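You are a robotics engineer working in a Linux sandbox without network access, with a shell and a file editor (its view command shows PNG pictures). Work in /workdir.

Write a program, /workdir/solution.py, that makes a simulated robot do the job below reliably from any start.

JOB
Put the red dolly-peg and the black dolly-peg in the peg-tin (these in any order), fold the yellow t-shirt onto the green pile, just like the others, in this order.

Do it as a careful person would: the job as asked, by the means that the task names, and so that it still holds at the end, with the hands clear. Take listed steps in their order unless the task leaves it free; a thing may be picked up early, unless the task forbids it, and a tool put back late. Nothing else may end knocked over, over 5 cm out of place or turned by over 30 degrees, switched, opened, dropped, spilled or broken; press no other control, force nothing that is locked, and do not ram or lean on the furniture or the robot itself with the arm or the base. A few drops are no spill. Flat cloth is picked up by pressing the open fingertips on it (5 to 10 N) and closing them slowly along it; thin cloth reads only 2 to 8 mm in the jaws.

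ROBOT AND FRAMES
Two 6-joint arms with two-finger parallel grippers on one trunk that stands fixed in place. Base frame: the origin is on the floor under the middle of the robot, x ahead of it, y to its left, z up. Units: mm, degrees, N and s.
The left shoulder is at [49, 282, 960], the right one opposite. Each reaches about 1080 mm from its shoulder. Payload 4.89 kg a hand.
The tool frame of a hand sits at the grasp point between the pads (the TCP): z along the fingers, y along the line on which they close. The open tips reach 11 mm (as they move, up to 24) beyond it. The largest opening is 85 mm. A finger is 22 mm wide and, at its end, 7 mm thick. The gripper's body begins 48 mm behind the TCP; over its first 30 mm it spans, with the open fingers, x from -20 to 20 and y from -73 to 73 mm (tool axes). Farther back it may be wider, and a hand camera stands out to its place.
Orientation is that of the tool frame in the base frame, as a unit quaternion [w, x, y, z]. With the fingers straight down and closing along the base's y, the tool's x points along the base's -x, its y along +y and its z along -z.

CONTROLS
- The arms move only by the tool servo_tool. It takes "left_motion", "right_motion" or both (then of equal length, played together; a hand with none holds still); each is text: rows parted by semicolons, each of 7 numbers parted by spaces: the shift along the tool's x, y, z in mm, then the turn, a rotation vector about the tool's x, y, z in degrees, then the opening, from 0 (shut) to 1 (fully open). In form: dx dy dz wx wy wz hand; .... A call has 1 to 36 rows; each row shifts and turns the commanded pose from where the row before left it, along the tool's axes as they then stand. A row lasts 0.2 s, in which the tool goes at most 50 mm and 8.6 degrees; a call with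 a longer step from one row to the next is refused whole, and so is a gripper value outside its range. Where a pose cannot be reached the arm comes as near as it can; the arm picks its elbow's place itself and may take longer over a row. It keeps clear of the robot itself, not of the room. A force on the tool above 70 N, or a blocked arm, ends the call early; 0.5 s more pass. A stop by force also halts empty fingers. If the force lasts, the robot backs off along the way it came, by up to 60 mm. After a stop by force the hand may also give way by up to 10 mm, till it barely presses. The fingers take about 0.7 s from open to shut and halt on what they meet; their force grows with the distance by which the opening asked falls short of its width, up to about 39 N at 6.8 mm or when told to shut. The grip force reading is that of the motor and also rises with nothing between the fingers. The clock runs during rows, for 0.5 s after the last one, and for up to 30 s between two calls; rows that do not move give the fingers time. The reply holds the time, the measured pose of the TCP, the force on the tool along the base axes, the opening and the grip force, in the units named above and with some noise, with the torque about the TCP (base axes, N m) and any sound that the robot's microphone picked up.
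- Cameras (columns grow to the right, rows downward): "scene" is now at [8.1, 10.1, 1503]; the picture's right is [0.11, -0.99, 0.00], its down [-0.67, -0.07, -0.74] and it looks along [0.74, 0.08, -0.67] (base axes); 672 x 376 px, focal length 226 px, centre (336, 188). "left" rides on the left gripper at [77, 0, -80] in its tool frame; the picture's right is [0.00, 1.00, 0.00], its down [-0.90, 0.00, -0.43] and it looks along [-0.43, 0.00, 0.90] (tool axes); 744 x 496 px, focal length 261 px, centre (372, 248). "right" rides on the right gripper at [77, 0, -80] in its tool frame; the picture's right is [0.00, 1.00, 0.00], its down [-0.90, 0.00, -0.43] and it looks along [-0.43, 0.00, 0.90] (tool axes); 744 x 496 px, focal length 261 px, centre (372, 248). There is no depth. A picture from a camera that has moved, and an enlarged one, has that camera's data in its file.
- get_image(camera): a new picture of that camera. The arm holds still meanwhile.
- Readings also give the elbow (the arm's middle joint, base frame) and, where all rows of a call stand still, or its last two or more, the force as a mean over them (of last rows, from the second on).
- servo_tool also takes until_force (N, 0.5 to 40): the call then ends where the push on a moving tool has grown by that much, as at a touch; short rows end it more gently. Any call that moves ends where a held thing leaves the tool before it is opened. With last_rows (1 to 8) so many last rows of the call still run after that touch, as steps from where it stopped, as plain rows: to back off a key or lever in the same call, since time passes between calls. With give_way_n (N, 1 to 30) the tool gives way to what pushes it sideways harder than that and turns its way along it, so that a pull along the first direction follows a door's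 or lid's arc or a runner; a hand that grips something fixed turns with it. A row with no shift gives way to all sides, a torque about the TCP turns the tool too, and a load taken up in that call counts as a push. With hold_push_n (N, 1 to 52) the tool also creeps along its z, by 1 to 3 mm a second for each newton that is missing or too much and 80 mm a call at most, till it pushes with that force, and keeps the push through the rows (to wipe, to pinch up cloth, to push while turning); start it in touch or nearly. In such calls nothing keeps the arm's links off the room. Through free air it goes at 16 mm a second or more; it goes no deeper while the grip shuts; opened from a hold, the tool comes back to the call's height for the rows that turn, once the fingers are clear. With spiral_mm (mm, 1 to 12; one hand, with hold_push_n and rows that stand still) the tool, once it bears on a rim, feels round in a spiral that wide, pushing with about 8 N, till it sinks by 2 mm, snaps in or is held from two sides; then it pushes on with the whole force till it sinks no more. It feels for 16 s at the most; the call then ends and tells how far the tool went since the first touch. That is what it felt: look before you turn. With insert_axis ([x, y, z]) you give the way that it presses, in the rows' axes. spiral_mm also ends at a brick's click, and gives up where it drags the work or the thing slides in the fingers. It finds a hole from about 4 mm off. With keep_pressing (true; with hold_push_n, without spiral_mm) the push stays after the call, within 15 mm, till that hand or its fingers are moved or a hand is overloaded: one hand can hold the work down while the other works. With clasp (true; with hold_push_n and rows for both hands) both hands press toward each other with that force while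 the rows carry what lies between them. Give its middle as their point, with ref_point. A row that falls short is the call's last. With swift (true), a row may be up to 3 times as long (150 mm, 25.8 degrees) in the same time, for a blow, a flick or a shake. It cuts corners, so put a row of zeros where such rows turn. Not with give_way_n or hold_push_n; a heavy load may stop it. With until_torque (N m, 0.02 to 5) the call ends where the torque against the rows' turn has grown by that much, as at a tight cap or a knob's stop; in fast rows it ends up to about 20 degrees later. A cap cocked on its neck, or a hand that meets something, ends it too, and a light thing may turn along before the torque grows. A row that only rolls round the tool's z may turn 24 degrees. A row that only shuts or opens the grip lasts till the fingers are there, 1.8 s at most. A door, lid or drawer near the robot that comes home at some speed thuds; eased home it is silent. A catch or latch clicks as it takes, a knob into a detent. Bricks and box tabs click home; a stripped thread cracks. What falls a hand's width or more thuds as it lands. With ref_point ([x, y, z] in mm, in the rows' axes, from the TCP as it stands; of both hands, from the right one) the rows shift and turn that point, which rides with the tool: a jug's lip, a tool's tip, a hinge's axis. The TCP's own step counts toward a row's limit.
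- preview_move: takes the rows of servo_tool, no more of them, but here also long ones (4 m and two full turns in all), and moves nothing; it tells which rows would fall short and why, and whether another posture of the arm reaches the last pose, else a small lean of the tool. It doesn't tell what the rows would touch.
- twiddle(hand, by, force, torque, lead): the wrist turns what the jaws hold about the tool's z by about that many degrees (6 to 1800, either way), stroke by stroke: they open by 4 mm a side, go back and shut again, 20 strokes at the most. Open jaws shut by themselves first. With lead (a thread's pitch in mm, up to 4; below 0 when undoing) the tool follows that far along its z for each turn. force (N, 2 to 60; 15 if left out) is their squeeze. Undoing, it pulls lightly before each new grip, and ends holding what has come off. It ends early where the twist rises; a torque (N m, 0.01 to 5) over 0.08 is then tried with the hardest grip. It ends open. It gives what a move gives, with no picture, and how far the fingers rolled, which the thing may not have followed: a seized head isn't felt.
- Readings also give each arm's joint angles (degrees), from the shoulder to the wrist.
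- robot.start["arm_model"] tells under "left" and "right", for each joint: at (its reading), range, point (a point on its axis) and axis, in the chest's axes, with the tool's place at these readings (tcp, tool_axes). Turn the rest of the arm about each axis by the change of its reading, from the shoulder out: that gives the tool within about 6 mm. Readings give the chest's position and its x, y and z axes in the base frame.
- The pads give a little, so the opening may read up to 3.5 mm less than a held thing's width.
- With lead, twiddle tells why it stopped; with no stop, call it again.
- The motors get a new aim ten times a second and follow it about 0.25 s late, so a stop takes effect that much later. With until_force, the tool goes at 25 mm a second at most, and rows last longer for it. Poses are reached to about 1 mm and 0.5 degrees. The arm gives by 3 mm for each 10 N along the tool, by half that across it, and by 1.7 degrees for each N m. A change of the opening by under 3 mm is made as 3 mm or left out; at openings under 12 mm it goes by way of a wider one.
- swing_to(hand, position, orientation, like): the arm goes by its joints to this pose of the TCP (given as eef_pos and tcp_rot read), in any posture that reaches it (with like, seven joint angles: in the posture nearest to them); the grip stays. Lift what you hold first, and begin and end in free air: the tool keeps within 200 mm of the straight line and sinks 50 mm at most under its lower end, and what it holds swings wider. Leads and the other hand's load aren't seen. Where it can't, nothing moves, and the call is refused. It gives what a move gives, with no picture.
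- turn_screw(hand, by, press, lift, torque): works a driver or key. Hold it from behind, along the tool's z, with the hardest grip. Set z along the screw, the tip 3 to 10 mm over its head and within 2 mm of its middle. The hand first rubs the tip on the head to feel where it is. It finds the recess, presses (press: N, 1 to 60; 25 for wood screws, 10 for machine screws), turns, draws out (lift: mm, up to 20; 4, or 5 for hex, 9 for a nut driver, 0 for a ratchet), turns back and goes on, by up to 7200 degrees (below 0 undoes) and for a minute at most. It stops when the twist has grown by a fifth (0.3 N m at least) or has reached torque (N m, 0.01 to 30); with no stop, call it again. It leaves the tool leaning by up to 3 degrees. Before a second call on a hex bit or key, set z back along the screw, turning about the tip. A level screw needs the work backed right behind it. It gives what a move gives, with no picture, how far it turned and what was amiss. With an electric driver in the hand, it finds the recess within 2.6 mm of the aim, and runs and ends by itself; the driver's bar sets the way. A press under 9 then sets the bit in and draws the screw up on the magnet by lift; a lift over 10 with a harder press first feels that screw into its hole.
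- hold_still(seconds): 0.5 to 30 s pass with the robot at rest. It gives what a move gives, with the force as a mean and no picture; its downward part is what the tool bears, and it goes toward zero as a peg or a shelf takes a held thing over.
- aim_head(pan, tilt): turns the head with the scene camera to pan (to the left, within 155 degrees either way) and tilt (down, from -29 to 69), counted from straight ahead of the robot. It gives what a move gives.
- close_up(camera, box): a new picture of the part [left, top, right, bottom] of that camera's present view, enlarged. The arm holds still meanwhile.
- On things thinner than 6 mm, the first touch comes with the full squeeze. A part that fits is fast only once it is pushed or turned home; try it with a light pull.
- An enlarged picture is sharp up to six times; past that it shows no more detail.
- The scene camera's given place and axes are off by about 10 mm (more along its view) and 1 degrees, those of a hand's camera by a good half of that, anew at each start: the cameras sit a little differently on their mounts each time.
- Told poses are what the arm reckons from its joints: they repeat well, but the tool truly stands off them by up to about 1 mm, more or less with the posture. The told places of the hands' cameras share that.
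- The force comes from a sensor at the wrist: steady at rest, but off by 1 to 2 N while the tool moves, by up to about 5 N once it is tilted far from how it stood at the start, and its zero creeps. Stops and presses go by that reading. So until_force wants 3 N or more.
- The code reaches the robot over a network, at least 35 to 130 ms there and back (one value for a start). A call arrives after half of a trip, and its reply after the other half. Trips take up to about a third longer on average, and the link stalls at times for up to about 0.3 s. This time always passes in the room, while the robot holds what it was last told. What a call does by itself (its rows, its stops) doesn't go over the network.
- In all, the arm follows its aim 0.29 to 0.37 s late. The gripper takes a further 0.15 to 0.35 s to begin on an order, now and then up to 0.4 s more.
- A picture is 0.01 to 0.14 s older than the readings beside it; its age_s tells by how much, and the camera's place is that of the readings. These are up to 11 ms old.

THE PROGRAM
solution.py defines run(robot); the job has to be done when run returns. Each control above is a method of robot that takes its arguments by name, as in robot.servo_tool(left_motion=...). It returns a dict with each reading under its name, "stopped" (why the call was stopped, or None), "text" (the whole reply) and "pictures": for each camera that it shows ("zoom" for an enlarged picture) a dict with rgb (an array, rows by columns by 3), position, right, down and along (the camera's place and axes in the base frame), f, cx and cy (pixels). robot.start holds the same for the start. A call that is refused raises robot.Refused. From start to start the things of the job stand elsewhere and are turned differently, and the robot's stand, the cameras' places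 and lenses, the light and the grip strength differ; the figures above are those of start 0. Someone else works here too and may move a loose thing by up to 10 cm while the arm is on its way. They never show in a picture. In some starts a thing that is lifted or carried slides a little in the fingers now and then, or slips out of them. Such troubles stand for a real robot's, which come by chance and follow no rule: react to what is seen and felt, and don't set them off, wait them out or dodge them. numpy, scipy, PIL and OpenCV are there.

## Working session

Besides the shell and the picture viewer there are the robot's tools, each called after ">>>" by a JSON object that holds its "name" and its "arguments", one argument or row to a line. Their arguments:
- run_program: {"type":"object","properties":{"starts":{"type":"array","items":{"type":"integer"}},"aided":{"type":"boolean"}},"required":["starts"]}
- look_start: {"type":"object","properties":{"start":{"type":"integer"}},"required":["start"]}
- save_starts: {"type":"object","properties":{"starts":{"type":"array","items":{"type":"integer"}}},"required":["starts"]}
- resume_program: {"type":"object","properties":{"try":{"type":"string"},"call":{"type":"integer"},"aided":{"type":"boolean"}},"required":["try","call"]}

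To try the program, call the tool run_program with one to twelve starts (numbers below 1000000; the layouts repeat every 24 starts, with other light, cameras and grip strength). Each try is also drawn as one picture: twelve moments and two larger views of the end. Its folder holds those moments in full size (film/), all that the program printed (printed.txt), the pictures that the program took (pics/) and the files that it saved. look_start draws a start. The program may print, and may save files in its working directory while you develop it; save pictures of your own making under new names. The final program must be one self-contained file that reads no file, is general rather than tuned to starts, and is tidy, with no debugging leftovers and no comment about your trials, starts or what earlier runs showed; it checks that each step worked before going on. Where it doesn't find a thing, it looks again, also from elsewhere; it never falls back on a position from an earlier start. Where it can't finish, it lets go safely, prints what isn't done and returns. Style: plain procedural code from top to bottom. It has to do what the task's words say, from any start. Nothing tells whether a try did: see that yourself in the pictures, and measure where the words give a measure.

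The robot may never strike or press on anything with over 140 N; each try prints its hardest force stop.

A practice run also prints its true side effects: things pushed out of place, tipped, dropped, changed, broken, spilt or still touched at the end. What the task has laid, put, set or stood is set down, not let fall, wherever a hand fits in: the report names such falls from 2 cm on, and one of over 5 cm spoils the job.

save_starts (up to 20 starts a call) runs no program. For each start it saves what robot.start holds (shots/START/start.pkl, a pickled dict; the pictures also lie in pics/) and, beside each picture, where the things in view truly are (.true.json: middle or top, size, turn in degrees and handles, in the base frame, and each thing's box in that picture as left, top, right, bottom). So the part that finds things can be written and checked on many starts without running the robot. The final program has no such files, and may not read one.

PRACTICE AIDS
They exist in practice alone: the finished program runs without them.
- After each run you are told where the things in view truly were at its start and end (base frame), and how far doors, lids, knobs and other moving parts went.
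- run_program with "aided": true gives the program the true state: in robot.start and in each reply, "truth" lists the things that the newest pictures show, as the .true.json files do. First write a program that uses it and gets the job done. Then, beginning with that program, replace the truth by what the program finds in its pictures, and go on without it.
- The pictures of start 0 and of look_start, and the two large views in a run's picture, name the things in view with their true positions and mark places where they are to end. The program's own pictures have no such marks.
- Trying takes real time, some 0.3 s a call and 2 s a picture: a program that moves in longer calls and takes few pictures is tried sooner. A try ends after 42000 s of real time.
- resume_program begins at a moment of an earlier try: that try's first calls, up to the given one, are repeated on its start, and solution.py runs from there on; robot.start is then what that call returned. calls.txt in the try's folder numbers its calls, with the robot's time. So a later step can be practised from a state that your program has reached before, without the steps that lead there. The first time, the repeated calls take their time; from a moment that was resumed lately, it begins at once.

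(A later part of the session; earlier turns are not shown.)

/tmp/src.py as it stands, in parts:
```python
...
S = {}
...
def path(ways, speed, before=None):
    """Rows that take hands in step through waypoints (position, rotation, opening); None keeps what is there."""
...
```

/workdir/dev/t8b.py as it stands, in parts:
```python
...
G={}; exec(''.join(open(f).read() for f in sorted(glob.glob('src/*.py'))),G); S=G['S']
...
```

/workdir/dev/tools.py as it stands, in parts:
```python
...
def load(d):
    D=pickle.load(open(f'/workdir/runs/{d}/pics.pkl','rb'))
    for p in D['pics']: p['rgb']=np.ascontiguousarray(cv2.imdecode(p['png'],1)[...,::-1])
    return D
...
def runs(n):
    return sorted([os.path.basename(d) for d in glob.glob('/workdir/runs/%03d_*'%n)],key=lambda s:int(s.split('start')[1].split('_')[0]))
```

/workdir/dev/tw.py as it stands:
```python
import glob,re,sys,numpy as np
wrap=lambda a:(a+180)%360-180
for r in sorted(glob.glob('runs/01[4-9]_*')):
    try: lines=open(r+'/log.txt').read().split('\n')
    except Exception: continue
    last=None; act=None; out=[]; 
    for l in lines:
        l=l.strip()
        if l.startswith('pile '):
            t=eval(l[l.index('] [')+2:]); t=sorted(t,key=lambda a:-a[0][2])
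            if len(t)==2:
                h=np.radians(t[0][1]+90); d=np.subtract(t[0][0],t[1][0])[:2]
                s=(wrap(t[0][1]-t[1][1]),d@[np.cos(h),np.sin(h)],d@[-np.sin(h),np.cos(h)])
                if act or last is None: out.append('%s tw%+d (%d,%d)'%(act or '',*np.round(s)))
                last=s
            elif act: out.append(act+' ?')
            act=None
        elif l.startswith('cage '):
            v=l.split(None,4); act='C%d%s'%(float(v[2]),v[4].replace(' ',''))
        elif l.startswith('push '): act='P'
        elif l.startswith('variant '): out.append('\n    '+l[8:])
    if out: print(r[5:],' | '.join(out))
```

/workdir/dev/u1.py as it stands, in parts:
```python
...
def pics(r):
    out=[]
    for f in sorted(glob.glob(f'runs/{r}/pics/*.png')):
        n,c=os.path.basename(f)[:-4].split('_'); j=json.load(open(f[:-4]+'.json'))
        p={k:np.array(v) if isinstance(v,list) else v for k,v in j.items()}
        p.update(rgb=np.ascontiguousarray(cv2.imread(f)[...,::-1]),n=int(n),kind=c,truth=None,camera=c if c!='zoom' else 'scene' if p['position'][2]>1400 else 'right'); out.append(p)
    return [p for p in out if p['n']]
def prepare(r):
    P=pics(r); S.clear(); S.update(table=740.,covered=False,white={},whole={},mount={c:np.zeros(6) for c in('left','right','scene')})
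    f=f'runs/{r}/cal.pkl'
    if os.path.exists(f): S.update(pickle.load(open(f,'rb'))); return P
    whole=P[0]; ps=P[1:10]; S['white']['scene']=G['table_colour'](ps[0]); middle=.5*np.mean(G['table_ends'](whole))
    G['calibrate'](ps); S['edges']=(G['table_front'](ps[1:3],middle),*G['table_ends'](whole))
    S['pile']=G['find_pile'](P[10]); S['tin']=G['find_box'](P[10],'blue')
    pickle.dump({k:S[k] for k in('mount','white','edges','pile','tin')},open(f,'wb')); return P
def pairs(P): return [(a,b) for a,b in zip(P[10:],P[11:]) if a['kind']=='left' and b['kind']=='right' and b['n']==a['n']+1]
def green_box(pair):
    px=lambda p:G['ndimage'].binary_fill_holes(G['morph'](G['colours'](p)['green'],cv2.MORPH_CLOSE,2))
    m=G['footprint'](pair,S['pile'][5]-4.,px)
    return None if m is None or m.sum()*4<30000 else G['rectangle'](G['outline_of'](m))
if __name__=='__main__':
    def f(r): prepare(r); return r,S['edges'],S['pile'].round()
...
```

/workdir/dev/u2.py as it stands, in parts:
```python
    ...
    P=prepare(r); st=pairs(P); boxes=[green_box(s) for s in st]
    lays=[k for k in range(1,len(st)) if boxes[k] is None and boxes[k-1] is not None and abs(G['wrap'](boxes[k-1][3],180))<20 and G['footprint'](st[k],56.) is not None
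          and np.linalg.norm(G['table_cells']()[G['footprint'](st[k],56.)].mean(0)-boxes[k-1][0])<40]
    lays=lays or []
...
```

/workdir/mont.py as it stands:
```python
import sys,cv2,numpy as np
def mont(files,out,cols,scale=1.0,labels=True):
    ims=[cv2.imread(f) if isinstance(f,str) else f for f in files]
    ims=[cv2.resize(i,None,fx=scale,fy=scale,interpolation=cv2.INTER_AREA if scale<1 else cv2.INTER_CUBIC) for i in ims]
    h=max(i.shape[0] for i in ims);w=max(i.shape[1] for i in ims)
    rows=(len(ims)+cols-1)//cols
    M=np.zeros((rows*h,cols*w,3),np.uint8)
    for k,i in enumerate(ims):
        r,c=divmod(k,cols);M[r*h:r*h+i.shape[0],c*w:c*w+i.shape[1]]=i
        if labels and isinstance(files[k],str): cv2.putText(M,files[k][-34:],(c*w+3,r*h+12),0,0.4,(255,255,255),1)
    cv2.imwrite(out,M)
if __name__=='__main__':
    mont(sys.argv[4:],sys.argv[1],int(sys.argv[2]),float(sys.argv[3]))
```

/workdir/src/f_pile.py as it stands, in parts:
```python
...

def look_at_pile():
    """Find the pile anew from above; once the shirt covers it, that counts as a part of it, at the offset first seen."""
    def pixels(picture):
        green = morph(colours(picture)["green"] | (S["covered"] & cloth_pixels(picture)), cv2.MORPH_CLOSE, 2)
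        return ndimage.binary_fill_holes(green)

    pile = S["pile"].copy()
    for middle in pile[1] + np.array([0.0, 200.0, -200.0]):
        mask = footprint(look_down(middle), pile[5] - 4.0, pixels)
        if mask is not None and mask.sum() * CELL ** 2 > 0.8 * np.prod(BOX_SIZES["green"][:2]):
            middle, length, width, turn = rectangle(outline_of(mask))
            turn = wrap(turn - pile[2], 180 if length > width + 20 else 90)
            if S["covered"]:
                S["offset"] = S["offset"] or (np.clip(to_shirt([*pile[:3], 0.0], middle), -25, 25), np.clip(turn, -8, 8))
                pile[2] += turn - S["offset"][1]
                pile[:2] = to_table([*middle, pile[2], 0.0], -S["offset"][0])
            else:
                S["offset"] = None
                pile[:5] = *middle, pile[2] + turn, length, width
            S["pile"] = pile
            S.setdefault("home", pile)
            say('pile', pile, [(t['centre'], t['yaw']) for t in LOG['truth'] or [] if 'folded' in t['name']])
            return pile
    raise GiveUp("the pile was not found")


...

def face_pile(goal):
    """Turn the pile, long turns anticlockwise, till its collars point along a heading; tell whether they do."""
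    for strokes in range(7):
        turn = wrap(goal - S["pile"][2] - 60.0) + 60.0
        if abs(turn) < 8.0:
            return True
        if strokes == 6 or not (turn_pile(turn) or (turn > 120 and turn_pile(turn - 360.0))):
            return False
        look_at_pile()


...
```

View /workdir/v/a.png

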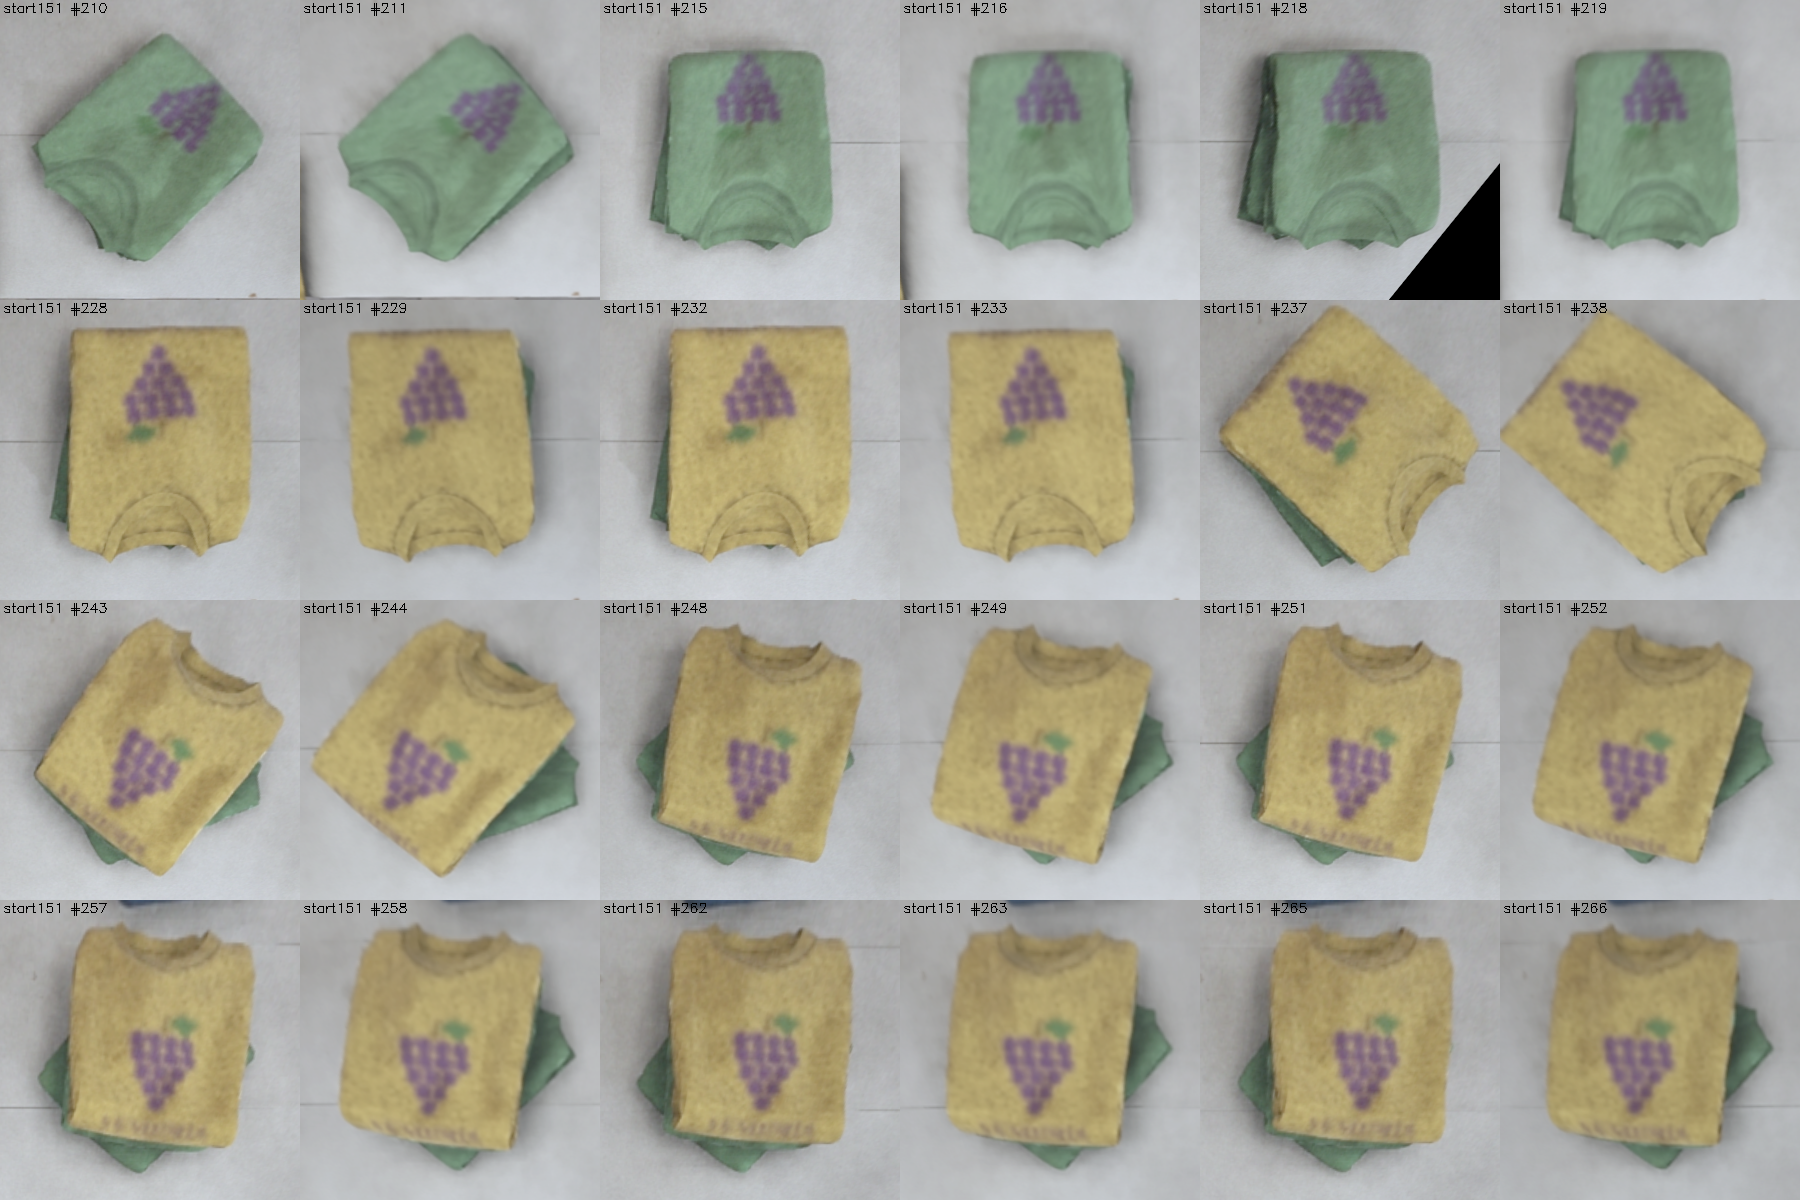

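```bash
cd /workdir && cat > dev/u10.py <<'E'
import sys; sys.path.insert(0,'dev')
from u1 import *
# replay the pile's moves of an unaided run from its pictures
def replay(r,show=True):
    P=prepare(r); st=pairs(P); base=dict(S); keep={k:G[k] for k in('look_down','travel','move','say')}
    ym=lambda s:(s[0]['position'][1]+s[1]['position'][1])/2
    boxes=[green_box(s) for s in st]
    lay=max(k for k in range(2,len(st)) if boxes[k] is None and boxes[k-2] is not None and abs(G['wrap'](boxes[k-2][3],180))<20 and G['footprint'](st[k],56.) is not None
          and np.linalg.norm(G['table_cells']()[G['footprint'](st[k],56.)].mean(0)-boxes[k-2][0])<45 and abs(ym(st[k])-boxes[k-2][0][1])<25)
    for k0 in range(lay-10,lay-2):
        if boxes[k0] is None: continue
        S.clear(); S.update(base); S['pile']=np.array([*boxes[k0][0],base['pile'][2],*base['pile'][3:]]); pos=[k0]; ev=[]
        def look_down(m):
            s=st[pos[0]]; pos[0]+=1
            if abs(ym(s)-m)>45: raise IndexError
            ev.append(('look',s)); return s
        G.update(look_down=look_down,travel=lambda g:0,move=lambda w,**k:ev.append(('move',w)),say=lambda *a:ev.append(a))
        try:
            S['home']=base['pile'].copy()
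            for _ in range(6):
                G['look_at_pile']()
                if pos[0]<lay-1 and abs(G['wrap'](boxes[pos[0]][3]-boxes[pos[0]-1][3],180))<15 and np.linalg.norm(boxes[pos[0]][0]-boxes[pos[0]-1][0])>15: S['pile']=np.array([*boxes[pos[0]][0],*S['pile'][2:]])
                else: break
            G['face_pile'](180.)
            if pos[0]!=lay-1: continue
            pos[0]=lay+1; S['covered']=True; ev.append(('laid',))
            G['look_at_pile']()
            if abs(G['wrap'](S['home'][2]-S['pile'][2]))>15: G['face_pile'](S['home'][2])
        except (IndexError,TypeError,G['GiveUp']) as e:
            if not any(x[0]=='laid' for x in ev): continue
        G.update(keep); return ev
    G.update(keep); return []
def text(r):
    out=[r]
    for e in replay(r):
        if e[0]=='look': out.append('   #%d'%e[1][0]['n'])
        if e[0]=='pile': out[-1]+=' %s'%np.round(e[1]).astype(int)
        if e[0]=='cage': out.append('      stroke %.0f inward %.0f tilt %s'%e[2:5])
        if e[0]=='laid': out.append('   laid')
        if e[0]=='move' and len(e[1])==2:
            for h,w in e[1].items():
                out[-1]+='  %s: cam %s'%(h[0],'up' if w[1][1][2,0]>0 else 'down')
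    return '\n'.join(out)
G['LOG']=dict(truth=None)
if __name__=='__main__':
    with mp.get_context('fork').Pool(2) as p:
        for x in p.map(text,sys.argv[1:] if '_' in sys.argv[1] else runs(int(sys.argv[1])),1): print(x)
E
time python3 dev/u10.py 20; python3 dev/tw.py | grep -A3 '^019'
```

```text
020_start144
020_start146
020_start148
020_start150
020_start151
020_start153
020_start156
020_start157
020_start158
020_start160
020_start163
020_start165
019_start0  tw+3 (2,0) | P tw+1 (1,4) | 
    F | C50[20,20,10,10] tw+2 (4,-3) | C80[20,20,20,20] tw+2 (4,-1) | C68[20,20,20,20] tw+1 (2,2) | C-27[20,24,20,20] tw+2 (0,4) | 
    B | C50[10,10,10,10] tw+2 (5,0) | C90[10,10,10,10] tw+3 (0,-6) | C58[10,10,10,10] tw+3 (-4,0) | C-26[10,16,10,10] tw+2 (-4,4) | 
    C | C40[20,20,20,20] tw+2 (-1,2) | C90[20,20,20,20] tw+3 (-3,0) | C64[20,20,20,20] tw+3 (-6,3) | C-26[20,21,20,20] tw+2 (-7,3)
019_start10  tw+2 (6,-6) | P tw+3 (-1,-5) | P tw+1 (1,-4) | 
    C | C70[20,20,10,10] tw+2 (1,-2) | C80[20,20,20,20] tw+3 (-3,-4) | C57[20,20,20,20] tw+2 (-6,0) | C-8[20,20,20,20] tw+2 (-11,-6) | C-15[20,20,20,20] tw+2 (-8,3) | 
    G | C50[30,30,30,30] tw+2 (-5,-2) | C90[30,30,30,30] tw+1 (4,3) | C60[30,30,30,30] tw+0 (-2,3) | C-21[30,30,30,30] tw+1 (-2,3) | 
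    E | C50[20,20,20,20] tw+0 (2,-1) | C90[20,20,20,20] tw+3 (-2,-4) | C53[20,20,20,20] tw+4 (-7,4) | C-27[20,20,20,20] tw+4 (-7,7)
019_start11  tw+3 (1,-4) | P tw+1 (-1,-5) | 
    B | C40[10,10,10,10] tw+1 (5,-1) | C80[10,10,10,10] tw+12 (-5,17) | C58[10,10,10,10] tw+13 (-12,13)
019_start12  tw+2 (0,-6) | P tw+2 (1,-4) | 
    G | C20[30,30,30,30] tw+1 (4,-1) | C100[31,30,30,24] tw+2 (5,-4) | C52[30,30,30,30] tw+2 (1,3) | C-26[30,30,30,30] tw-1 (-2,-3) | 
    C | C40[20,20,20,20] tw+0 (2,-1) | C100[22,20,20,20] tw+1 (5,0) | C59[20,20,20,20] tw+0 (0,3) | C-24[20,21,20,20] tw+1 (0,3) | 
    A | C40[20,20,20,20] tw+1 (3,2) | C100[21,20,20,20] tw+1 (1,-2) | C56[20,20,20,20] tw+1 (-3,1) | C-22[20,21,20,20] tw+2 (-3,1)
019_start14  tw+3 (-1,-9) | P tw+2 (-1,-8) | 
    B | C30[10,10,10,10] tw+2 (6,0) | C-60[10,31,10,10] tw+1 (2,2) | C60[10,10,10,10] tw+0 (5,0) | C80[13,10,10,10] tw+8 (-4,14) | 
    F | C-70[10,37,20,20] tw+6 (1,9) | C-46[20,20,20,20] tw+2 (-4,3) | C-21[20,32,20,20] tw+1 (-4,4) | 
    A | C50[20,20,20,17] tw+0 (-2,1) | C90[22,20,20,16] tw+1 (3,4) | C56[21,20,20,20] tw+0 (-4,5) | C-22[20,30,20,20] tw+1 (-4,5)
019_start16  tw+3 (0,-4) | P tw+4 (-5,1) | P tw+2 (-4,2) | 
    E | C20[20,20,10,10] tw+3 (-3,5) | C90[20,20,10,10] tw+10 (2,3) | C46[20,20,20,20] tw+10 (-6,8) | C-25[20,20,20,20] tw+5 (-7,5) | 
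    A | C40[20,20,20,20] tw+3 (-6,1) | C90[20,20,20,20] tw+6 (5,8) | C63[20,20,20,20] tw+3 (-2,4) | C-24[20,20,20,20] tw+4 (-2,4) | P tw+3 (-2,5) | 
    F | C40[20,20,20,20] tw+2 (1,4) | C90[20,20,20,20] tw+2 (0,5) | C67[20,20,20,20] tw+0 (-5,3) | C-23[20,21,20,20] tw+0 (-6,2)
019_start19  tw+3 (-1,-8) | P tw+3 (-2,-9) | 
    E | C40[20,20,10,10] tw+3 (5,-2) | C80[20,20,20,20] tw+2 (4,0) | C58[20,20,20,20] tw+3 (1,6) | C-8[20,20,20,20] tw+3 (-5,-3) | C-14[20,20,20,20] tw+3 (-2,7) | 
    F | C40[20,20,20,20] tw+2 (0,4) | C90[20,20,20,20] tw+3 (1,3) | C69[20,20,20,20] tw+3 (-4,3) | C-23[20,22,20,20] tw+3 (-4,5) | 
    C | C40[20,20,20,20] tw+3 (-1,4) | C100[20,20,20,20] tw+3 (-2,-1) | C55[20,20,20,20] tw+3 (-6,1) | C-24[20,21,20,20] tw+3 (-7,2) | P tw+3 (-7,-1)
019_start2  tw+2 (0,-5) | P tw+3 (-11,-8) | P tw+3 (-10,-8) | 
    G | C30[30,30,30,30] tw+2 (-5,-2) | C90[30,30,30,29] tw+2 (4,0) | C58[30,30,30,30] tw+2 (1,4) | C-26[30,30,30,30] tw+1 (-3,-3) | 
    A | C40[20,20,20,20] tw+1 (0,-3) | C100[21,20,10,10] tw+5 (0,-5) | C59[20,20,20,20] tw+4 (-8,-2) | C-24[20,21,20,20] tw+2 (-6,2) | 
    E | C50[20,20,10,10] tw+4 (-4,-3) | C90[21,20,10,10] tw+8 (5,1) | C52[20,20,20,20] tw+9 (0,9) | C-8[20,20,20,20] tw+7 (1,6) | C-25[20,20,20,20] tw+5 (0,4)
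019_start21  tw+3 (4,-2) | P tw+3 (-4,-1) | 
    A | C20[20,20,10,10] tw+2 (-2,-5) | C80[20,20,20,20] tw+2 (6,-1) | C56[20,20,20,20] tw+1 (0,3) | C-26[20,23,20,20] tw+1 (-1,4) | 
    E | C50[20,20,20,20] tw+1 (2,-1) | C90[21,20,20,20] tw+4 (-2,-3) | C56[20,20,20,20] tw+3 (-7,0) | C-24[20,20,20,20] tw+3 (-7,1) | 
    G | C40[30,30,30,30] tw+2 (-4,0) | C100[30,30,30,26] tw+2 (1,0) | C57[30,30,30,30] tw+2 (-4,0) | C-21[30,30,30,30] tw+2 (-4,1)
019_start23  tw+2 (4,-2) | P tw+1 (-6,-4) | 
    F | C20[20,20,20,20] tw+1 (-2,-2) | C90[20,20,10,10] tw+2 (2,0) | C58[20,20,20,20] tw+2 (-1,5) | C-8[20,20,20,20] tw+2 (-6,-4) | C-15[20,20,20,20] tw+2 (-3,5) | 
    B | C50[10,10,10,10] tw+2 (-1,4) | C80[10,10,10,10] tw+3 (-1,6) | C64[10,10,10,10] tw+2 (-4,7) | C-26[10,13,10,10] tw+1 (-7,5) | 
    G | C50[30,30,30,30] tw+0 (-5,0) | C90[30,30,30,30] tw+0 (-2,0) | C55[30,30,30,30] tw+0 (-7,3) | C-20[30,30,30,30] tw+0 (-8,1)
019_start3  tw+3 (2,1) | P tw+3 (-1,-3) | 
    C | C40[20,20,20,20] tw+2 (2,-4) | C80[20,20,20,20] tw+2 (4,-4) | C64[20,20,20,20] tw+2 (0,1) | C-8[20,20,20,20] tw+2 (-4,-7) | C-15[20,23,20,20] tw+2 (-2,2) | 
    E | C50[20,20,20,20] tw+4 (2,2) | C90[22,20,20,20] tw+3 (1,3) | C57[20,20,20,20] tw+3 (-3,-3) | C-23[20,20,20,20] tw+3 (-3,0) | 
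    B | C40[10,10,10,10] tw+2 (1,-1) | C-70[10,31,10,10] tw+2 (1,-3) | C70[10,10,10,10] tw+1 (1,1) | C-70[10,31,10,10] tw+1 (1,-2) | C70[10,10,10,10] tw+1 (1,1) | C-80[10,35,10,10] tw-1 (-4,1) | C20[10,10,10,10] tw+0 (0,4) | C-70[10,29,10,10] tw-1 (1,1) | C80[10,10,10,10] tw-1 (0,3) | C90[10,10,10,10] tw+3 (1,6) | C34[10,10,10,10] tw+3 (-7,5)
019_start4  tw+3 (2,-1) | P tw+1 (0,-3) | 
    A | C40[20,20,20,20] tw+1 (3,-3) | C90[22,20,20,20] tw+2 (5,-1) | C56[20,20,20,20] tw+1 (3,3) | C-9[20,20,20,20] tw+1 (-3,-5) | C-16[20,25,20,20] tw+1 (-1,5) | 
    C | C50[20,20,20,20] tw+1 (4,0) | C90[21,20,20,20] tw+0 (3,0) | C57[20,20,20,20] tw+1 (0,4) | C-22[20,25,20,20] tw+1 (-2,5) | 
    B | C40[10,10,10,10] tw+1 (1,3) | C-70[10,36,10,10] tw+0 (1,1) | C80[10,10,10,10] tw-1 (1,1) | C90[11,10,10,10] tw+1 (0,-3) | C57[10,10,10,10] tw+2 (-5,2) | C-24[10,18,10,10] tw+1 (-5,4)
real	0m56.020s
user	1m41.857s
sys	0m6.230s
```

```bash
cd /workdir && python3 - <<'E'
s=open('dev/u10.py').read()
s=s.replace("lay=max(k for k","lays=[k for k").replace("-boxes[k-2][0][1])<25)\n","-boxes[k-2][0][1])<25]\n    lay=lays[-1]\n    while lay-1 in lays: lay-=1\n")
s=s.replace("out.append('      stroke %.0f inward %.0f tilt %s'%e[2:5])","out.append('      stroke %.0f inward %.0f tilt %s %s'%(*e[2:5],'ENDS' if abs(G['wrap'](e[3]-last,180))<45 else 'sides'))").replace("if e[0]=='pile': out","if e[0]=='pile': last=e[1][2]; out")
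open('dev/u10.py','w').write(s)
E
time python3 dev/u10.py 20
```

```text
020_start144
   #181 [ 741 -298   -6  217  177   40]
      stroke 40 inward -96 tilt [24, 24, 24, 24] sides  l: cam down  r: cam down
   #187 [ 746 -294   35  211  176   40]
      stroke 100 inward -145 tilt [27, 24, 24, 24] ENDS  l: cam down  r: cam down
   #192 [ 747 -289  132  211  178   40]
      stroke 48 inward -138 tilt [25, 24, 24, 24] sides  l: cam down  r: cam down
   #198 [ 763 -288  180  215  178   40]
   laid
   #214 [ 763 -288  180  215  178   40]
      stroke 40 inward -90 tilt [30, 30, 30, 28] sides  l: cam down  r: cam down
   #220 [ 771 -281  222  215  178   40]
      stroke 100 inward -138 tilt [32, 30, 30, 24] ENDS  l: cam down  r: cam down
   #225 [ 778 -271  327  215  178   40]
      stroke 22 inward -123 tilt [30, 30, 30, 30] sides  l: cam down  r: cam down
   #231 [ 758 -267  351  215  178   40]
020_start146
   #189 [ 746 -279    6  219  177   40]
      stroke 30 inward -84 tilt [24, 24, 24, 24] sides  l: cam down  r: cam down
   #195 [ 747 -274   35  211  179   40]
      stroke 100 inward -145 tilt [25, 24, 24, 24] ENDS  l: cam down  r: cam down
   #200 [ 749 -267  134  212  177   40]
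      stroke 46 inward -136 tilt [24, 24, 24, 24] sides  l: cam down  r: cam down
   #206 [ 749 -269  181  214  179   40]
   laid
   #222 [ 749 -269  181  214  179   40]
      stroke 40 inward -89 tilt [30, 30, 30, 30] sides  l: cam down  r: cam down
   #228 [ 749 -270  220  214  179   40]
      stroke 100 inward -140 tilt [30, 30, 30, 26] ENDS  l: cam down  r: cam down
   #233 [ 755 -266  319  214  179   40]
      stroke 44 inward -131 tilt [30, 30, 30, 30] sides  l: cam down  r: cam down
   #239 [ 756 -267  360  214  179   40]
020_start148
   #191 [ 744 -271    4  219  178   40]
      stroke 40 inward -86 tilt [24, 24, 24, 24] sides  l: cam down  r: cam down
   #197 [ 748 -267   44  212  178   40]
      stroke 90 inward -136 tilt [25, 24, 24, 24] ENDS  l: cam down  r: cam down
   #202 [ 749 -265  131  211  178   40]
      stroke 49 inward -139 tilt [24, 24, 24, 24] sides  l: cam down  r: cam down
   #208 [ 745 -268  181  213  180   40]
   laid
   #224 [ 745 -268  181  213  180   40]
      stroke 40 inward -89 tilt [30, 30, 30, 30] sides  l: cam down  r: cam down
   #230 [ 745 -274  219  213  180   40]
      stroke 100 inward -141 tilt [31, 30, 30, 27] ENDS  l: cam down  r: cam down
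   #235 [ 747 -272  318  213  180   40]
      stroke 41 inward -132 tilt [30, 30, 30, 30] sides  l: cam down  r: cam down
   #241 [ 751 -268  358  213  180   40]
020_start150
   #171 [ 801 -289  -24  215  179   40]
   #177 [ 735 -267  -26  211  179   40]
      stroke 70 inward -116 tilt [24, 24, 24, 24] sides  l: cam down  r: cam down
   #182 [ 733 -265   42  211  177   40]
      stroke 100 inward -138 tilt [24, 24, 24, 24] ENDS  l: cam down  r: cam down
   #188 [ 735 -265  143  212  179   40]
      stroke 37 inward -127 tilt [24, 24, 24, 24] sides  l: cam down  r: cam down
   #194 [ 733 -269  178  212  179   40]
   laid
   #210 [ 733 -269  178  212  179   40]
      stroke 50 inward -92 tilt [30, 30, 30, 30] sides  l: cam down  r: cam down
   #215 [ 734 -276  224  212  179   40]
      stroke 100 inward -136 tilt [30, 30, 30, 27] ENDS  l: cam down  r: cam down
   #221 [ 734 -277  323  212  179   40]
      stroke 11 inward -127 tilt [30, 30, 30, 30] sides  l: cam down  r: cam down
   #226 [ 734 -278  335  212  179   40]
020_start151
   #199 [ 746 -282  -10  218  178   40]
      stroke 50 inward -100 tilt [24, 24, 24, 24] sides  l: cam down  r: cam down
   #204 [ 753 -275   44  211  177   40]
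      stroke 90 inward -136 tilt [25, 24, 24, 24] ENDS  l: cam down  r: cam down
   #210 [ 755 -272  133  211  178   40]
      stroke 47 inward -137 tilt [24, 24, 24, 24] sides  l: cam down  r: cam down
   #215 [ 764 -274  181  213  179   40]
   laid
   #232 [ 764 -274  181  213  179   40]
      stroke 50 inward -89 tilt [30, 30, 30, 25] sides  l: cam down  r: cam down
   #237 [ 777 -272  229  213  179   40]
      stroke 90 inward -131 tilt [31, 30, 30, 24] ENDS  l: cam down  r: cam down
   #243 [ 769 -284  325  213  179   40]
      stroke 23 inward -125 tilt [30, 30, 30, 30] sides  l: cam down  r: cam down
   #248 [ 778 -275  344  213  179   40]
020_start153
020_start156
   #177 [ 814 -403   19  222  177   39]
   #182 [ 748 -269   20  216  177   39]
      stroke 20 inward -70 tilt [24, 24, 24, 24] sides  l: cam down  r: cam down
   #188 [ 751 -267   43  211  177   39]
      stroke 100 inward -137 tilt [25, 24, 24, 23] ENDS  l: cam down  r: cam down
   #194 [ 752 -266  142  211  178   39]
      stroke 38 inward -128 tilt [24, 24, 24, 24] sides  l: cam down  r: cam down
   #199 [ 749 -268  181  214  179   39]
   laid
   #216 [ 749 -268  181  214  179   39]
      stroke 40 inward -89 tilt [30, 30, 30, 29] sides  l: cam down  r: cam down
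   #221 [ 748 -276  223  214  179   39]
      stroke 100 inward -137 tilt [31, 30, 30, 26] ENDS  l: cam down  r: cam down
   #227 [ 752 -273  324  214  179   39]
      stroke 53 inward -126 tilt [30, 30, 30, 30] sides  l: cam down  r: cam down
   #232 [ 753 -268  379  214  179   39]
020_start157
   #158 [ 732 -305   22  215  178   39]
      stroke 20 inward -68 tilt [24, 24, 24, 24] sides  l: cam down  r: cam down
   #164 [ 734 -304   42  212  178   39]
      stroke 90 inward -138 tilt [26, 24, 24, 24] ENDS  l: cam down  r: cam down
   #169 [ 736 -305  131  211  177   39]
      stroke 49 inward -139 tilt [25, 24, 24, 24] sides  l: cam down  r: cam down
   #175 [ 739 -311  182  213  178   39]
   laid
   #192 [ 739 -311  182  213  178   39]
      stroke 40 inward -88 tilt [30, 30, 30, 30] sides  l: cam down  r: cam down
   #197 [ 745 -318  223  213  178   39]
      stroke 90 inward -137 tilt [33, 30, 30, 29] ENDS  l: cam down  r: cam down
   #203 [ 747 -319  310  213  178   39]
      stroke 70 inward -140 tilt [32, 30, 30, 30] sides  l: cam down  r: cam down
   #209 [ 750 -315  384  213  178   39]
020_start158
   #547 [ 786 -287   12  219  177   40]
      stroke 30 inward -78 tilt [24, 24, 24, 21] sides  l: cam down  r: cam down
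   #552 [ 786 -282   41  212  178   40]
      stroke 100 inward -139 tilt [29, 24, 24, 19] ENDS  l: cam down  r: cam down
   #557 [ 787 -278  137  211  178   40]
      stroke 43 inward -133 tilt [26, 24, 24, 24] sides  l: cam down  r: cam down
   #562 [ 783 -281  180  213  179   40]
   laid
   #578 [ 783 -281  180  213  179   40]
      stroke 50 inward -90 tilt [30, 30, 30, 23] sides  l: cam down  r: cam down
   #583 [ 786 -289  225  213  179   40]
      stroke 90 inward -135 tilt [34, 30, 30, 24] ENDS  l: cam down  r: cam down
   #588 [ 789 -285  313  213  179   40]
      stroke 55 inward -137 tilt [32, 30, 30, 30] sides  l: cam down  r: cam down
   #593 [ 788 -274  364  213  179   40]
020_start160
   #180 [ 743 -259   27  212  178   39]
      stroke 110 inward -153 tilt [25, 24, 24, 24] ENDS  l: cam down  r: cam down
   #186 [ 744 -262  135  211  177   39]
      stroke 45 inward -135 tilt [24, 24, 24, 24] sides  l: cam down  r: cam down
   #192 [ 739 -265  179  213  179   39]
   laid
   #208 [ 739 -265  179  213  179   39]
      stroke 50 inward -91 tilt [30, 30, 30, 29] sides  l: cam down  r: cam down
   #213 [ 738 -273  230  213  179   39]
      stroke 90 inward -130 tilt [30, 30, 30, 27] ENDS  l: cam down  r: cam down
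   #219 [ 739 -278  318  213  179   39]
      stroke 61 inward -132 tilt [30, 30, 30, 30] sides  l: cam down  r: cam down
   #224 [ 737 -277  380  213  179   39]
020_start163
020_start165
   #189 [ 737 -274   27  213  178   40]
      stroke 110 inward -153 tilt [25, 24, 24, 24] ENDS  l: cam down  r: cam down
   #195 [ 738 -276  139  211  178   40]
      stroke 41 inward -131 tilt [24, 24, 24, 24] sides  l: cam down  r: cam down
   #201 [ 737 -279  184  213  178   40]
   laid
   #217 [ 737 -279  184  213  178   40]
      stroke 40 inward -86 tilt [30, 30, 30, 30] sides  l: cam down  r: cam down
   #222 [ 739 -285  227  213  178   40]
      stroke 90 inward -133 tilt [30, 30, 30, 29] ENDS  l: cam down  r: cam down
   #228 [ 743 -286  315  213  178   40]
      stroke 68 inward -135 tilt [30, 30, 30, 30] sides  l: cam down  r: cam down
   #233 [ 735 -293  389  213  178   40]
real	0m50.547s
user	1m33.072s
sys	0m5.129s
```

```bash
cd /workdir && python3 - <<'E'
import glob,numpy as np,collections
wrap=lambda a,p=360:(a+p/2)%p-p/2
rows=[]
for r in sorted(glob.glob('runs/01[4-9]_*')):
    try: lines=open(r+'/log.txt').read().split('\n')
    except Exception: continue
    last=None; act=None; hd=None
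    for l in lines:
        l=l.strip()
        if l.startswith('pile '):
            t=eval(l[l.index('] [')+2:]); t=sorted(t,key=lambda a:-a[0][2]); p=eval(l[5:l.index('] [')+1].replace('  ',' ')) if ',' in l[5:l.index('] [')] else list(map(float,l[6:l.index('] [')].split()))
            s=wrap(t[0][1]-t[1][1]) if len(t)==2 else None
            if act and s is not None and last is not None:
                rows.append(('ENDS' if abs(wrap(act[1]-hd,180))<45 else 'sides',act[0],act[1],min(act[2]),s-last,last,r[5:],round(wrap(hd))))
            last=s; act=None; hd=p[2]
        elif l.startswith('cage '):
            v=l.split(None,4); act=(float(v[2]),float(v[3]),eval(v[4]))
        elif l.startswith('push '): act=None
for kind in('ENDS','sides'):
  for sg in (1,-1):
    for lo,hi in((0,14),(14,25),(25,40)):
        x=[r for r in rows if r[0]==kind and sg*r[1]>0 and lo<=r[3]<hi]
        print(kind,sg,lo,hi,len(x),sorted([(round(r[4])) for r in x]))
for r in rows:
    if r[4]>=3: print(r)
E
```

```text
ENDS 1 0 14 13 [1, 1, 1, 1, 2, 2, 4, 4, 4, 5, 7, 8, 11]
ENDS 1 14 25 49 [-1, -1, -1, -1, 0, 0, 0, 0, 0, 0, 0, 0, 0, 0, 0, 0, 0, 0, 0, 0, 1, 1, 1, 1, 1, 1, 1, 1, 1, 1, 1, 1, 1, 1, 1, 2, 2, 2, 2, 2, 2, 2, 3, 3, 3, 3, 3, 4, 5]
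ENDS 1 25 40 4 [-1, 0, 0, 0]
ENDS -1 0 14 17 [-20, -5, -3, -2, -2, -2, -2, -2, -1, -1, -1, -1, 0, 0, 0, 1, 1]
ENDS -1 14 25 7 [-1, -1, 0, 0, 0, 1, 1]
ENDS -1 25 40 0 []
sides 1 0 14 32 [-1, -1, -1, -1, -1, -1, -1, -1, 0, 0, 0, 0, 0, 0, 0, 0, 0, 0, 0, 0, 0, 0, 1, 1, 1, 1, 1, 1, 1, 2, 2, 3]
sides 1 14 25 91 [-3, -2, -2, -2, -1, -1, -1, -1, -1, -1, -1, -1, -1, -1, -1, -1, -1, -1, -1, -1, -1, -1, -1, -1, -1, -1, -1, -1, -1, -1, -1, -1, -1, 0, 0, 0, 0, 0, 0, 0, 0, 0, 0, 0, 0, 0, 0, 0, 0, 0, 0, 0, 0, 0, 0, 0, 0, 0, 0, 0, 0, 0, 0, 0, 0, 0, 0, 0, 0, 0, 0, 0, 0, 0, 0, 0, 0, 0, 1, 1, 1, 1, 1, 1, 1, 1, 1, 1, 2, 2, 3]
sides 1 25 40 10 [-1, -1, -1, -1, -1, 0, 0, 0, 0, 0]
sides -1 0 14 11 [-2, -1, -1, -1, -1, -1, -1, -1, 0, 0, 0]
sides -1 14 25 61 [-7, -5, -5, -5, -5, -4, -3, -3, -3, -3, -3, -2, -2, -2, -2, -2, -1, -1, -1, -1, -1, -1, -1, -1, -1, 0, 0, 0, 0, 0, 0, 0, 0, 0, 0, 0, 0, 0, 0, 0, 0, 0, 0, 0, 0, 0, 0, 0, 0, 0, 0, 0, 0, 1, 1, 1, 1, 1, 1, 1, 1]
sides -1 25 40 5 [-3, -1, 0, 0, 1]
('ENDS', 90.0, -134.8, 20, 3.0, 2.0, '016_start10', -135)
('ENDS', 90.0, -133.9, 18, 5.0, 1.0, '016_start14', -134)
('sides', 40.0, -85.9, 10, 3.0, -3.0, '016_start15', -176)
('ENDS', 90.0, -131.6, 20, 4.0, 2.0, '016_start4', 48)
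('ENDS', 90.0, -139.0, 20, 3.0, -2.0, '017_start0', -139)
('ENDS', 110.0, -152.1, 10, 5.0, 2.0, '017_start21', 28)
('sides', 40.0, -90.0, 20, 3.0, -4.0, '017_start7', -180)
('ENDS', 90.0, -128.2, 20, 3.0, 0.0, '019_start10', 52)
('ENDS', 80.0, -125.6, 10, 11.0, 1.0, '019_start11', 54)
('ENDS', 80.0, -128.7, 10, 8.0, 0.0, '019_start14', 51)
('ENDS', 90.0, -122.9, 10, 7.0, 3.0, '019_start16', 57)
('ENDS', 90.0, -134.9, 20, 3.0, 3.0, '019_start16', -135)
('ENDS', 100.0, -140.1, 10, 4.0, 1.0, '019_start2', -140)
('ENDS', 90.0, -126.1, 10, 4.0, 4.0, '019_start2', 54)
('ENDS', 90.0, -130.6, 20, 3.0, 1.0, '019_start21', -131)
('ENDS', 90.0, -132.2, 10, 4.0, -1.0, '019_start3', 48)
```

```bash
cd /workdir && cat dev/tools.py; cat build.sh; ls dev; ls -la --time-style=full-iso runs/019_start11 runs/018_start121/solution.py| head -20; cat dev/z_*.py 2>/dev/null | head -80
```

```text
import pickle,numpy as np,cv2,sys,glob,os
sys.path.insert(0,'/workdir')
from mont import mont
def load(d):
    D=pickle.load(open(f'/workdir/runs/{d}/pics.pkl','rb'))
    for p in D['pics']: p['rgb']=np.ascontiguousarray(cv2.imdecode(p['png'],1)[...,::-1])
    return D
def bgr(p,label=None):
    im=np.ascontiguousarray((p['rgb'] if isinstance(p,dict) else p)[...,::-1])
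    if label is None and isinstance(p,dict): label='%d %s'%(p['n'],p['tag'])
    if label: cv2.putText(im,label,(4,22),0,.7,(0,0,0),4);cv2.putText(im,label,(4,22),0,.7,(255,255,255),1)
    return im
def runs(n):
    return sorted([os.path.basename(d) for d in glob.glob('/workdir/runs/%03d_*'%n)],key=lambda s:int(s.split('start')[1].split('_')[0]))
#!/bin/sh
cd /workdir; cat src/*.py dev/dbg.py dev/$1.py > solution.py; python3 -c "import ast;ast.parse(open('solution.py').read())"; python3 -m pyflakes solution.py 2>/dev/null; wc -l solution.py
bak016
bak017
bak018
bak020
cloth.py
col.py
col2.py
dbg.py
e1.py
e10.py
e11.py
e12.py
e13.py
e14.py
e15.py
e2.py
e3.py
e4.py
e5.py
e6.py
e7.py
e8.py
e9.py
fake.py
jit.py
joints.py
l1.py
l10.py
l11.py
l12.py
l2.py
l3.py
l4.py
l5.py
l6.py
l7.py
l8.py
l9.py
lay24.py
lib0.py
lint.py
mkstates.py
old2_d_cloth.py
old3_e_cloth.py
old3_f_fold.py
old4_e_cloth.py
old4_f_fold.py
old5_e_cloth.py
old5_f_fold.py
old_d_cloth.py
pinches.py
states.pkl
t10.py
t11.py
t12.py
t13.py
t14.py
t15.py
t16.py
t17.py
t18.py
t19.py
t20.py
t21.py
t22.py
t23.py
t24.py
t25.py
t26.py
t27.py
t28.py
t29.py
t30.py
t31.py
t32.py
t7.py
t7b.py
t7c.py
t7d.py
t7e.py
t8.py
t8b.py
t8c.py
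t9.py
t9b.py
t9c.py
t_cal.py
t_cloth.py
t_e5.py
t_lay.py
t_peg.py
t_peg2.py
t_peg3.py
t_pile.py
times.py
tools.py
tw.py
u1.py
u10.py
u2.py
u3.py
u4.py
u5.py
u6.py
u7.py
u8.py
u9.py
world.py
-rw-r--r-- 1 agent agent 88776 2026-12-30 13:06:22.724072437 +0000 runs/018_start121/solution.py

runs/019_start11:
total 15984
drwxr-xr-x   4 agent agent     4096 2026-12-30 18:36:53.689837901 +0000 .
drwxr-xr-x 153 agent agent     4096 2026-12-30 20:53:26.590137345 +0000 ..
-rw-r--r--   1 agent agent     1371 1970-01-01 00:00:00.000000000 +0000 calls.txt
drwxr-xr-x   2 agent agent     4096 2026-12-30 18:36:53.641837899 +0000 film
-rw-r--r--   1 agent agent  1413929 1970-01-01 00:00:00.000000000 +0000 film.png
-rw-r--r--   1 agent agent    12508 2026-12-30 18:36:40.514849694 +0000 log.txt
drwxr-xr-x   2 agent agent     4096 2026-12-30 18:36:40.294026547 +0000 pics
-rw-r--r--   1 agent agent 14807379 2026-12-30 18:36:40.517837420 +0000 pics.pkl
-rw-r--r--   1 agent agent      486 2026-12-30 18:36:40.517837420 +0000 printed.txt
-rw-r--r--   1 agent agent    97814 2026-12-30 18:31:31.338177142 +0000 solution.py
```

```bash
cd /workdir && cat dev/dbg.py; for n in 015 016 017 018 019 020; do ls -d --time-style=full-iso -l runs/${n}_* | awk '{print $6,$7}' | sort | tail -1; ls --time-style=full-iso -l runs/${n}_*/solution.py | awk '{print "  start",$6,$7}' | sort | head -1; done; tail -n1 runs/019_*/calls.txt | grep servo; python3 - <<'E'
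import sys; sys.path.insert(0,'dev')
from tools import *
D=load('019_start11'); print(D.keys()); p=[p for p in D['pics'] if p['tag']=='touch'][0]; print({k:v for k,v in p.items() if k not in('rgb','png')})
E
```

```text
# ---- development only
import time, pickle
def _wrap_robot(robot):
    class W:
        Refused = robot.Refused
        start = robot.start
        def __getattr__(self, name):
            f = getattr(robot, name)
            def call(**kw):
                if time.time() - LOG['t0'] > LOG['limit']: raise TimeoutError('dev time limit')
                t = time.time(); r = f(**kw); LOG['n'] += 1
                if r.get('truth'): LOG['truth'] = r['truth']
                if name in ('servo_tool', 'hold_still', 'swing_to'):
                    hs = [h for h in HANDS if h + '_motion' in kw] or HANDS
                    n = max([kw[h + '_motion'].count(';') + 1 for h in HANDS if h + '_motion' in kw] or [0])
                    LOG['lines'].append('#%d t=%.1f real %.0f rows %d %s ' % (LOG['n'], r['clock'], time.time() - t, n, {k: v for k, v in kw.items() if 'motion' not in k} or '') + ' '.join('%s %s F%s w%.1f g%.0f' % (h[0], r[h + '_eef_pos'], r[h + '_force'], r[h + '_grip_width'], r[h + '_finger_force']) for h in hs) + ' ' + (r['stopped'] or '')[:90] + ''.join(' | ' + l for l in r['text'].split('\n') if any(w in l for w in ('short', 'sound', 'heard', 'clear', 'slid', 'left the'))))
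                elif name in ('get_image', 'close_up'):
                    y = [t for t in r.get('truth') or [] if 'yellow' in t['name']]
                    LOG['lines'].append('#%d %s %s ' % (LOG['n'], name, kw['camera']) + (str({k: (np.array(v).astype(int).tolist() if k != 'lies_open' else v) for k, v in y[0].items() if k not in ('name', 'box', 'corners')}) if y else ''))
                    p = dict(list(r['pictures'].values())[0]) if len(r['pictures']) == 1 else dict(r['pictures']['zoom' if name == 'close_up' else kw['camera']])
                    p['png'] = cv2.imencode('.png', p.pop('rgb')[..., ::-1])[1]
                    p.update(n=LOG['n'], camera=kw['camera'], truth=r.get('truth'), reply={k: v for k, v in S['reply'].items() if k not in ('pictures', 'text', 'arm_model', 'truth')}, tag=LOG['tag'], table=S['table'], mount={k: v.copy() for k, v in S['mount'].items()}, white=dict(S['white']))
                    LOG['pics'].append(p)
                return r
            return call
    return W()
LOG = dict(t0=time.time(), limit=3000, n=0, lines=[], pics=[], tag='', truth=None, data={})
def say(*a):
    LOG['lines'].append('   ' + ' '.join(str(np.round(x, 1).tolist() if isinstance(x, (np.ndarray, float, np.floating)) else x) for x in a))
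def tag(t):
    LOG['tag'] = t; say('==', t)
def truth(name):
    return [t for t in LOG['truth'] if name in t['name']][0]
LAYOUTS = {0: [501, 251, 1065], 1: [572, 184, 1082], 2: [563, 345, 1028], 3: [616, 477, 1101], 4: [642, 328, 1091], 5: [533, 173, 1010], 6: [500, 253, 1098], 7: [589, 334, 1046], 8: [603, 254, 1076], 9: [680, 157, 1002], 10: [501, 252, 1075], 11: [584, 194, 1091], 12: [540, 342, 1048], 13: [544, 135, 1088], 14: [651, 407, 996], 15: [664, 418, 1036], 16: [561, 435, 1102], 17: [577, 224, 1075], 18: [607, 229, 1068], 19: [550, 544, 1031], 20: [453, 403, 1104], 21: [660, 432, 1077], 22: [590, 466, 1023], 23: [526, 349, 1061]}
def layout(robot):
    return min(LAYOUTS, key=lambda k: np.linalg.norm(np.subtract(LAYOUTS[k], robot.start['left_eef_pos'])))
final_run = run
def run(robot):
    t0 = time.time(); LOG['truth'] = robot.start.get('truth')
    try:
        main(_wrap_robot(robot))
    except Exception:
        import traceback; say(traceback.format_exc()); print(traceback.format_exc()[-500:])
    finally:
        open('log.txt', 'w').write('\n'.join(LOG['lines']) + '\n')
        pickle.dump(dict(pics=LOG['pics'], data=LOG['data']), open('pics.pkl', 'wb'))
        print('real %.0f' % (time.time() - t0))
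def dev_look(what):
    t = LOG['tag']; LOG['tag'] = what
    c = above(S['pile'][:2], 40.0) if what in ('laid', 'end') else (held_spot('left') + held_spot('right')) / 2 + ((0, 0, -90) if what == 'hanging' else (60, 0, 0))
    take('scene', [c + (x, y, z) for x in (-150, 150) for y in (-170, 170) for z in (-20, 20)])
    if what in ('open', 'gripped', 'hanging'): take('left'); take('right')
    LOG['tag'] = t
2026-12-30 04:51:56.364028814
  start 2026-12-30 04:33:15.059987831
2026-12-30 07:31:46.472379324
  start 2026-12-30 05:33:42.222483459
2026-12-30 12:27:35.025028020
  start 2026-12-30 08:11:01.743076919
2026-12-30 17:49:12.325733321
  start 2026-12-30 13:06:21.582476865
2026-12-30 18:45:03.549855805
  start 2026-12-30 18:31:31.338177142
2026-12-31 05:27:48.547265325
  start 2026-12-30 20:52:33.007688728
dict_keys(['pics', 'data'])
{'position': array([ 544.2, -210.5,  832.9]), 'right': array([0.6688, 0.7434, 0.0029]), 'down': array([ 0.6026, -0.5446,  0.5833]), 'along': array([ 0.4353, -0.3884, -0.8122]), 'f': 260.6, 'cx': 372.0, 'cy': 248.0, 'age_s': 0.027, 'n': 33, 'camera': 'left', 'truth': [{'name': 'red dolly-peg', 'centre': [716.0, 57.0, 748.0], 'size': [100.0, 16.0, 16.0], 'yaw': 123.0, 'tilt': 0, 'foot_top_z': [740.0, 756.0]}, {'name': 'peg tin', 'top': [1030.0, -445.0, 744.0], 'size': [164.0, 94.0], 'yaw': -123.0}, {'name': 'black dolly-peg', 'centre': [650.0, -22.0, 748.0], 'size': [100.0, 16.0, 16.0], 'yaw': 82.0, 'tilt': 0, 'foot_top_z': [740.0, 756.0]}, {'name': 'yellow harvest t-shirt', 'centre': [851.0, 279.0, 766.0], 'corners': [[920.0, 164.0, 747.0], [914.0, 375.0, 748.0], [754.0, 345.0, 745.0], [768.0, 221.0, 771.0]], 'top_z': 813.0, 'own_corners': [[866.0, 268.0, 741.0], [849.0, 333.0, 741.0], [838.0, 373.0, 745.0], [893.0, 190.0, 741.0]], 'lies_open':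 0.24, 'neck': [882.0, 390.0, 741.0]}, {'name': 'folded harvest t-shirt', 'centre': [744.0, -273.0, 771.0], 'size': [189.0, 229.0, 21.0], 'yaw': -38.0, 'tilt': 0, 'foot_top_z': [761.0, 782.0]}, {'name': 'folded harvest t-shirt', 'centre': [740.0, -276.0, 750.0], 'size': [189.0, 229.0, 21.0], 'yaw': -39.0, 'tilt': 0, 'foot_top_z': [738.0, 762.0]}, {'name': 'peg-tin', 'centre': [1030.0, -445.0, 760.0], 'size': [170.0, 100.0, 40.0], 'yaw': -123.0, 'tilt': 0, 'foot_top_z': [740.0, 780.0]}], 'reply': {'stopped': None, 'clock': 46.2, 'left_eef_pos': [611.9, -270.6, 768.0], 'left_tcp_rot': [0.083, 0.357, 0.93, -0.03], 'left_force': [-1.0, 1.0, 0.7], 'left_torque': [-0.12, -0.08, -0.01], 'left_grip_width': 0.0, 'left_finger_force': 26.1, 'left_joint angles': [42.8, 62.7, 0.0, 52.4, 125.3, 90.4, 0.8], 'left_elbow': [333.0, 158.1, 1154.9], 'right_eef_pos': [863.1, -295.5, 767.8], 'right_tcp_rot': [-0.032, 0.93, -0.356, -0.079], 'right_force': [-0.1, -0.5, 1.3], 'right_torque': [-0.03, -0.12, -0.02], 'right_grip_width': 0.0, 'right_finger_force': 25.3, 'right_joint angles': [-2.6, 60.0, 0.0, 53.0, 105.5, 83.7, -141.1], 'right_elbow': [428.0, -430.2, 1173.0], "left joints allow a turn about the tool's z of": [170.0, -170.0], "right joints allow a turn about the tool's z of": [310.0, -30.0], 'chest position': [-0.1, -0.0, 960.0], 'chest axes': [[1.0, 0.0001, 0.0], [-0.0001, 1.0, 0.0], [0.0, 0.0, 1.0]], 'head pan, tilt': [3.9, 37.0]}, 'tag': 'touch', 'table': 740.0, 'mount': {'left': array([ 1.46315221,  2.98704084, -2.05434008, -0.36063331,  0.11269643,
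        0.03633301]), 'right': array([-4.57943341,  4.94943092,  5.06647124,  0.35608556, -0.10448078,
        0.03716869]), 'scene': array([ 7.57839887, -1.06155016, -5.49779147,  0.07786584, -0.44746827,
        0.12986465])}, 'white': {'scene': array([139.25   , 129.74023, 109.6875 ], dtype=float32), 'left': array([142.09229, 139.25   , 125.04004], dtype=float32), 'right': array([154.68994, 144.25   , 121.15625], dtype=float32)}}
```

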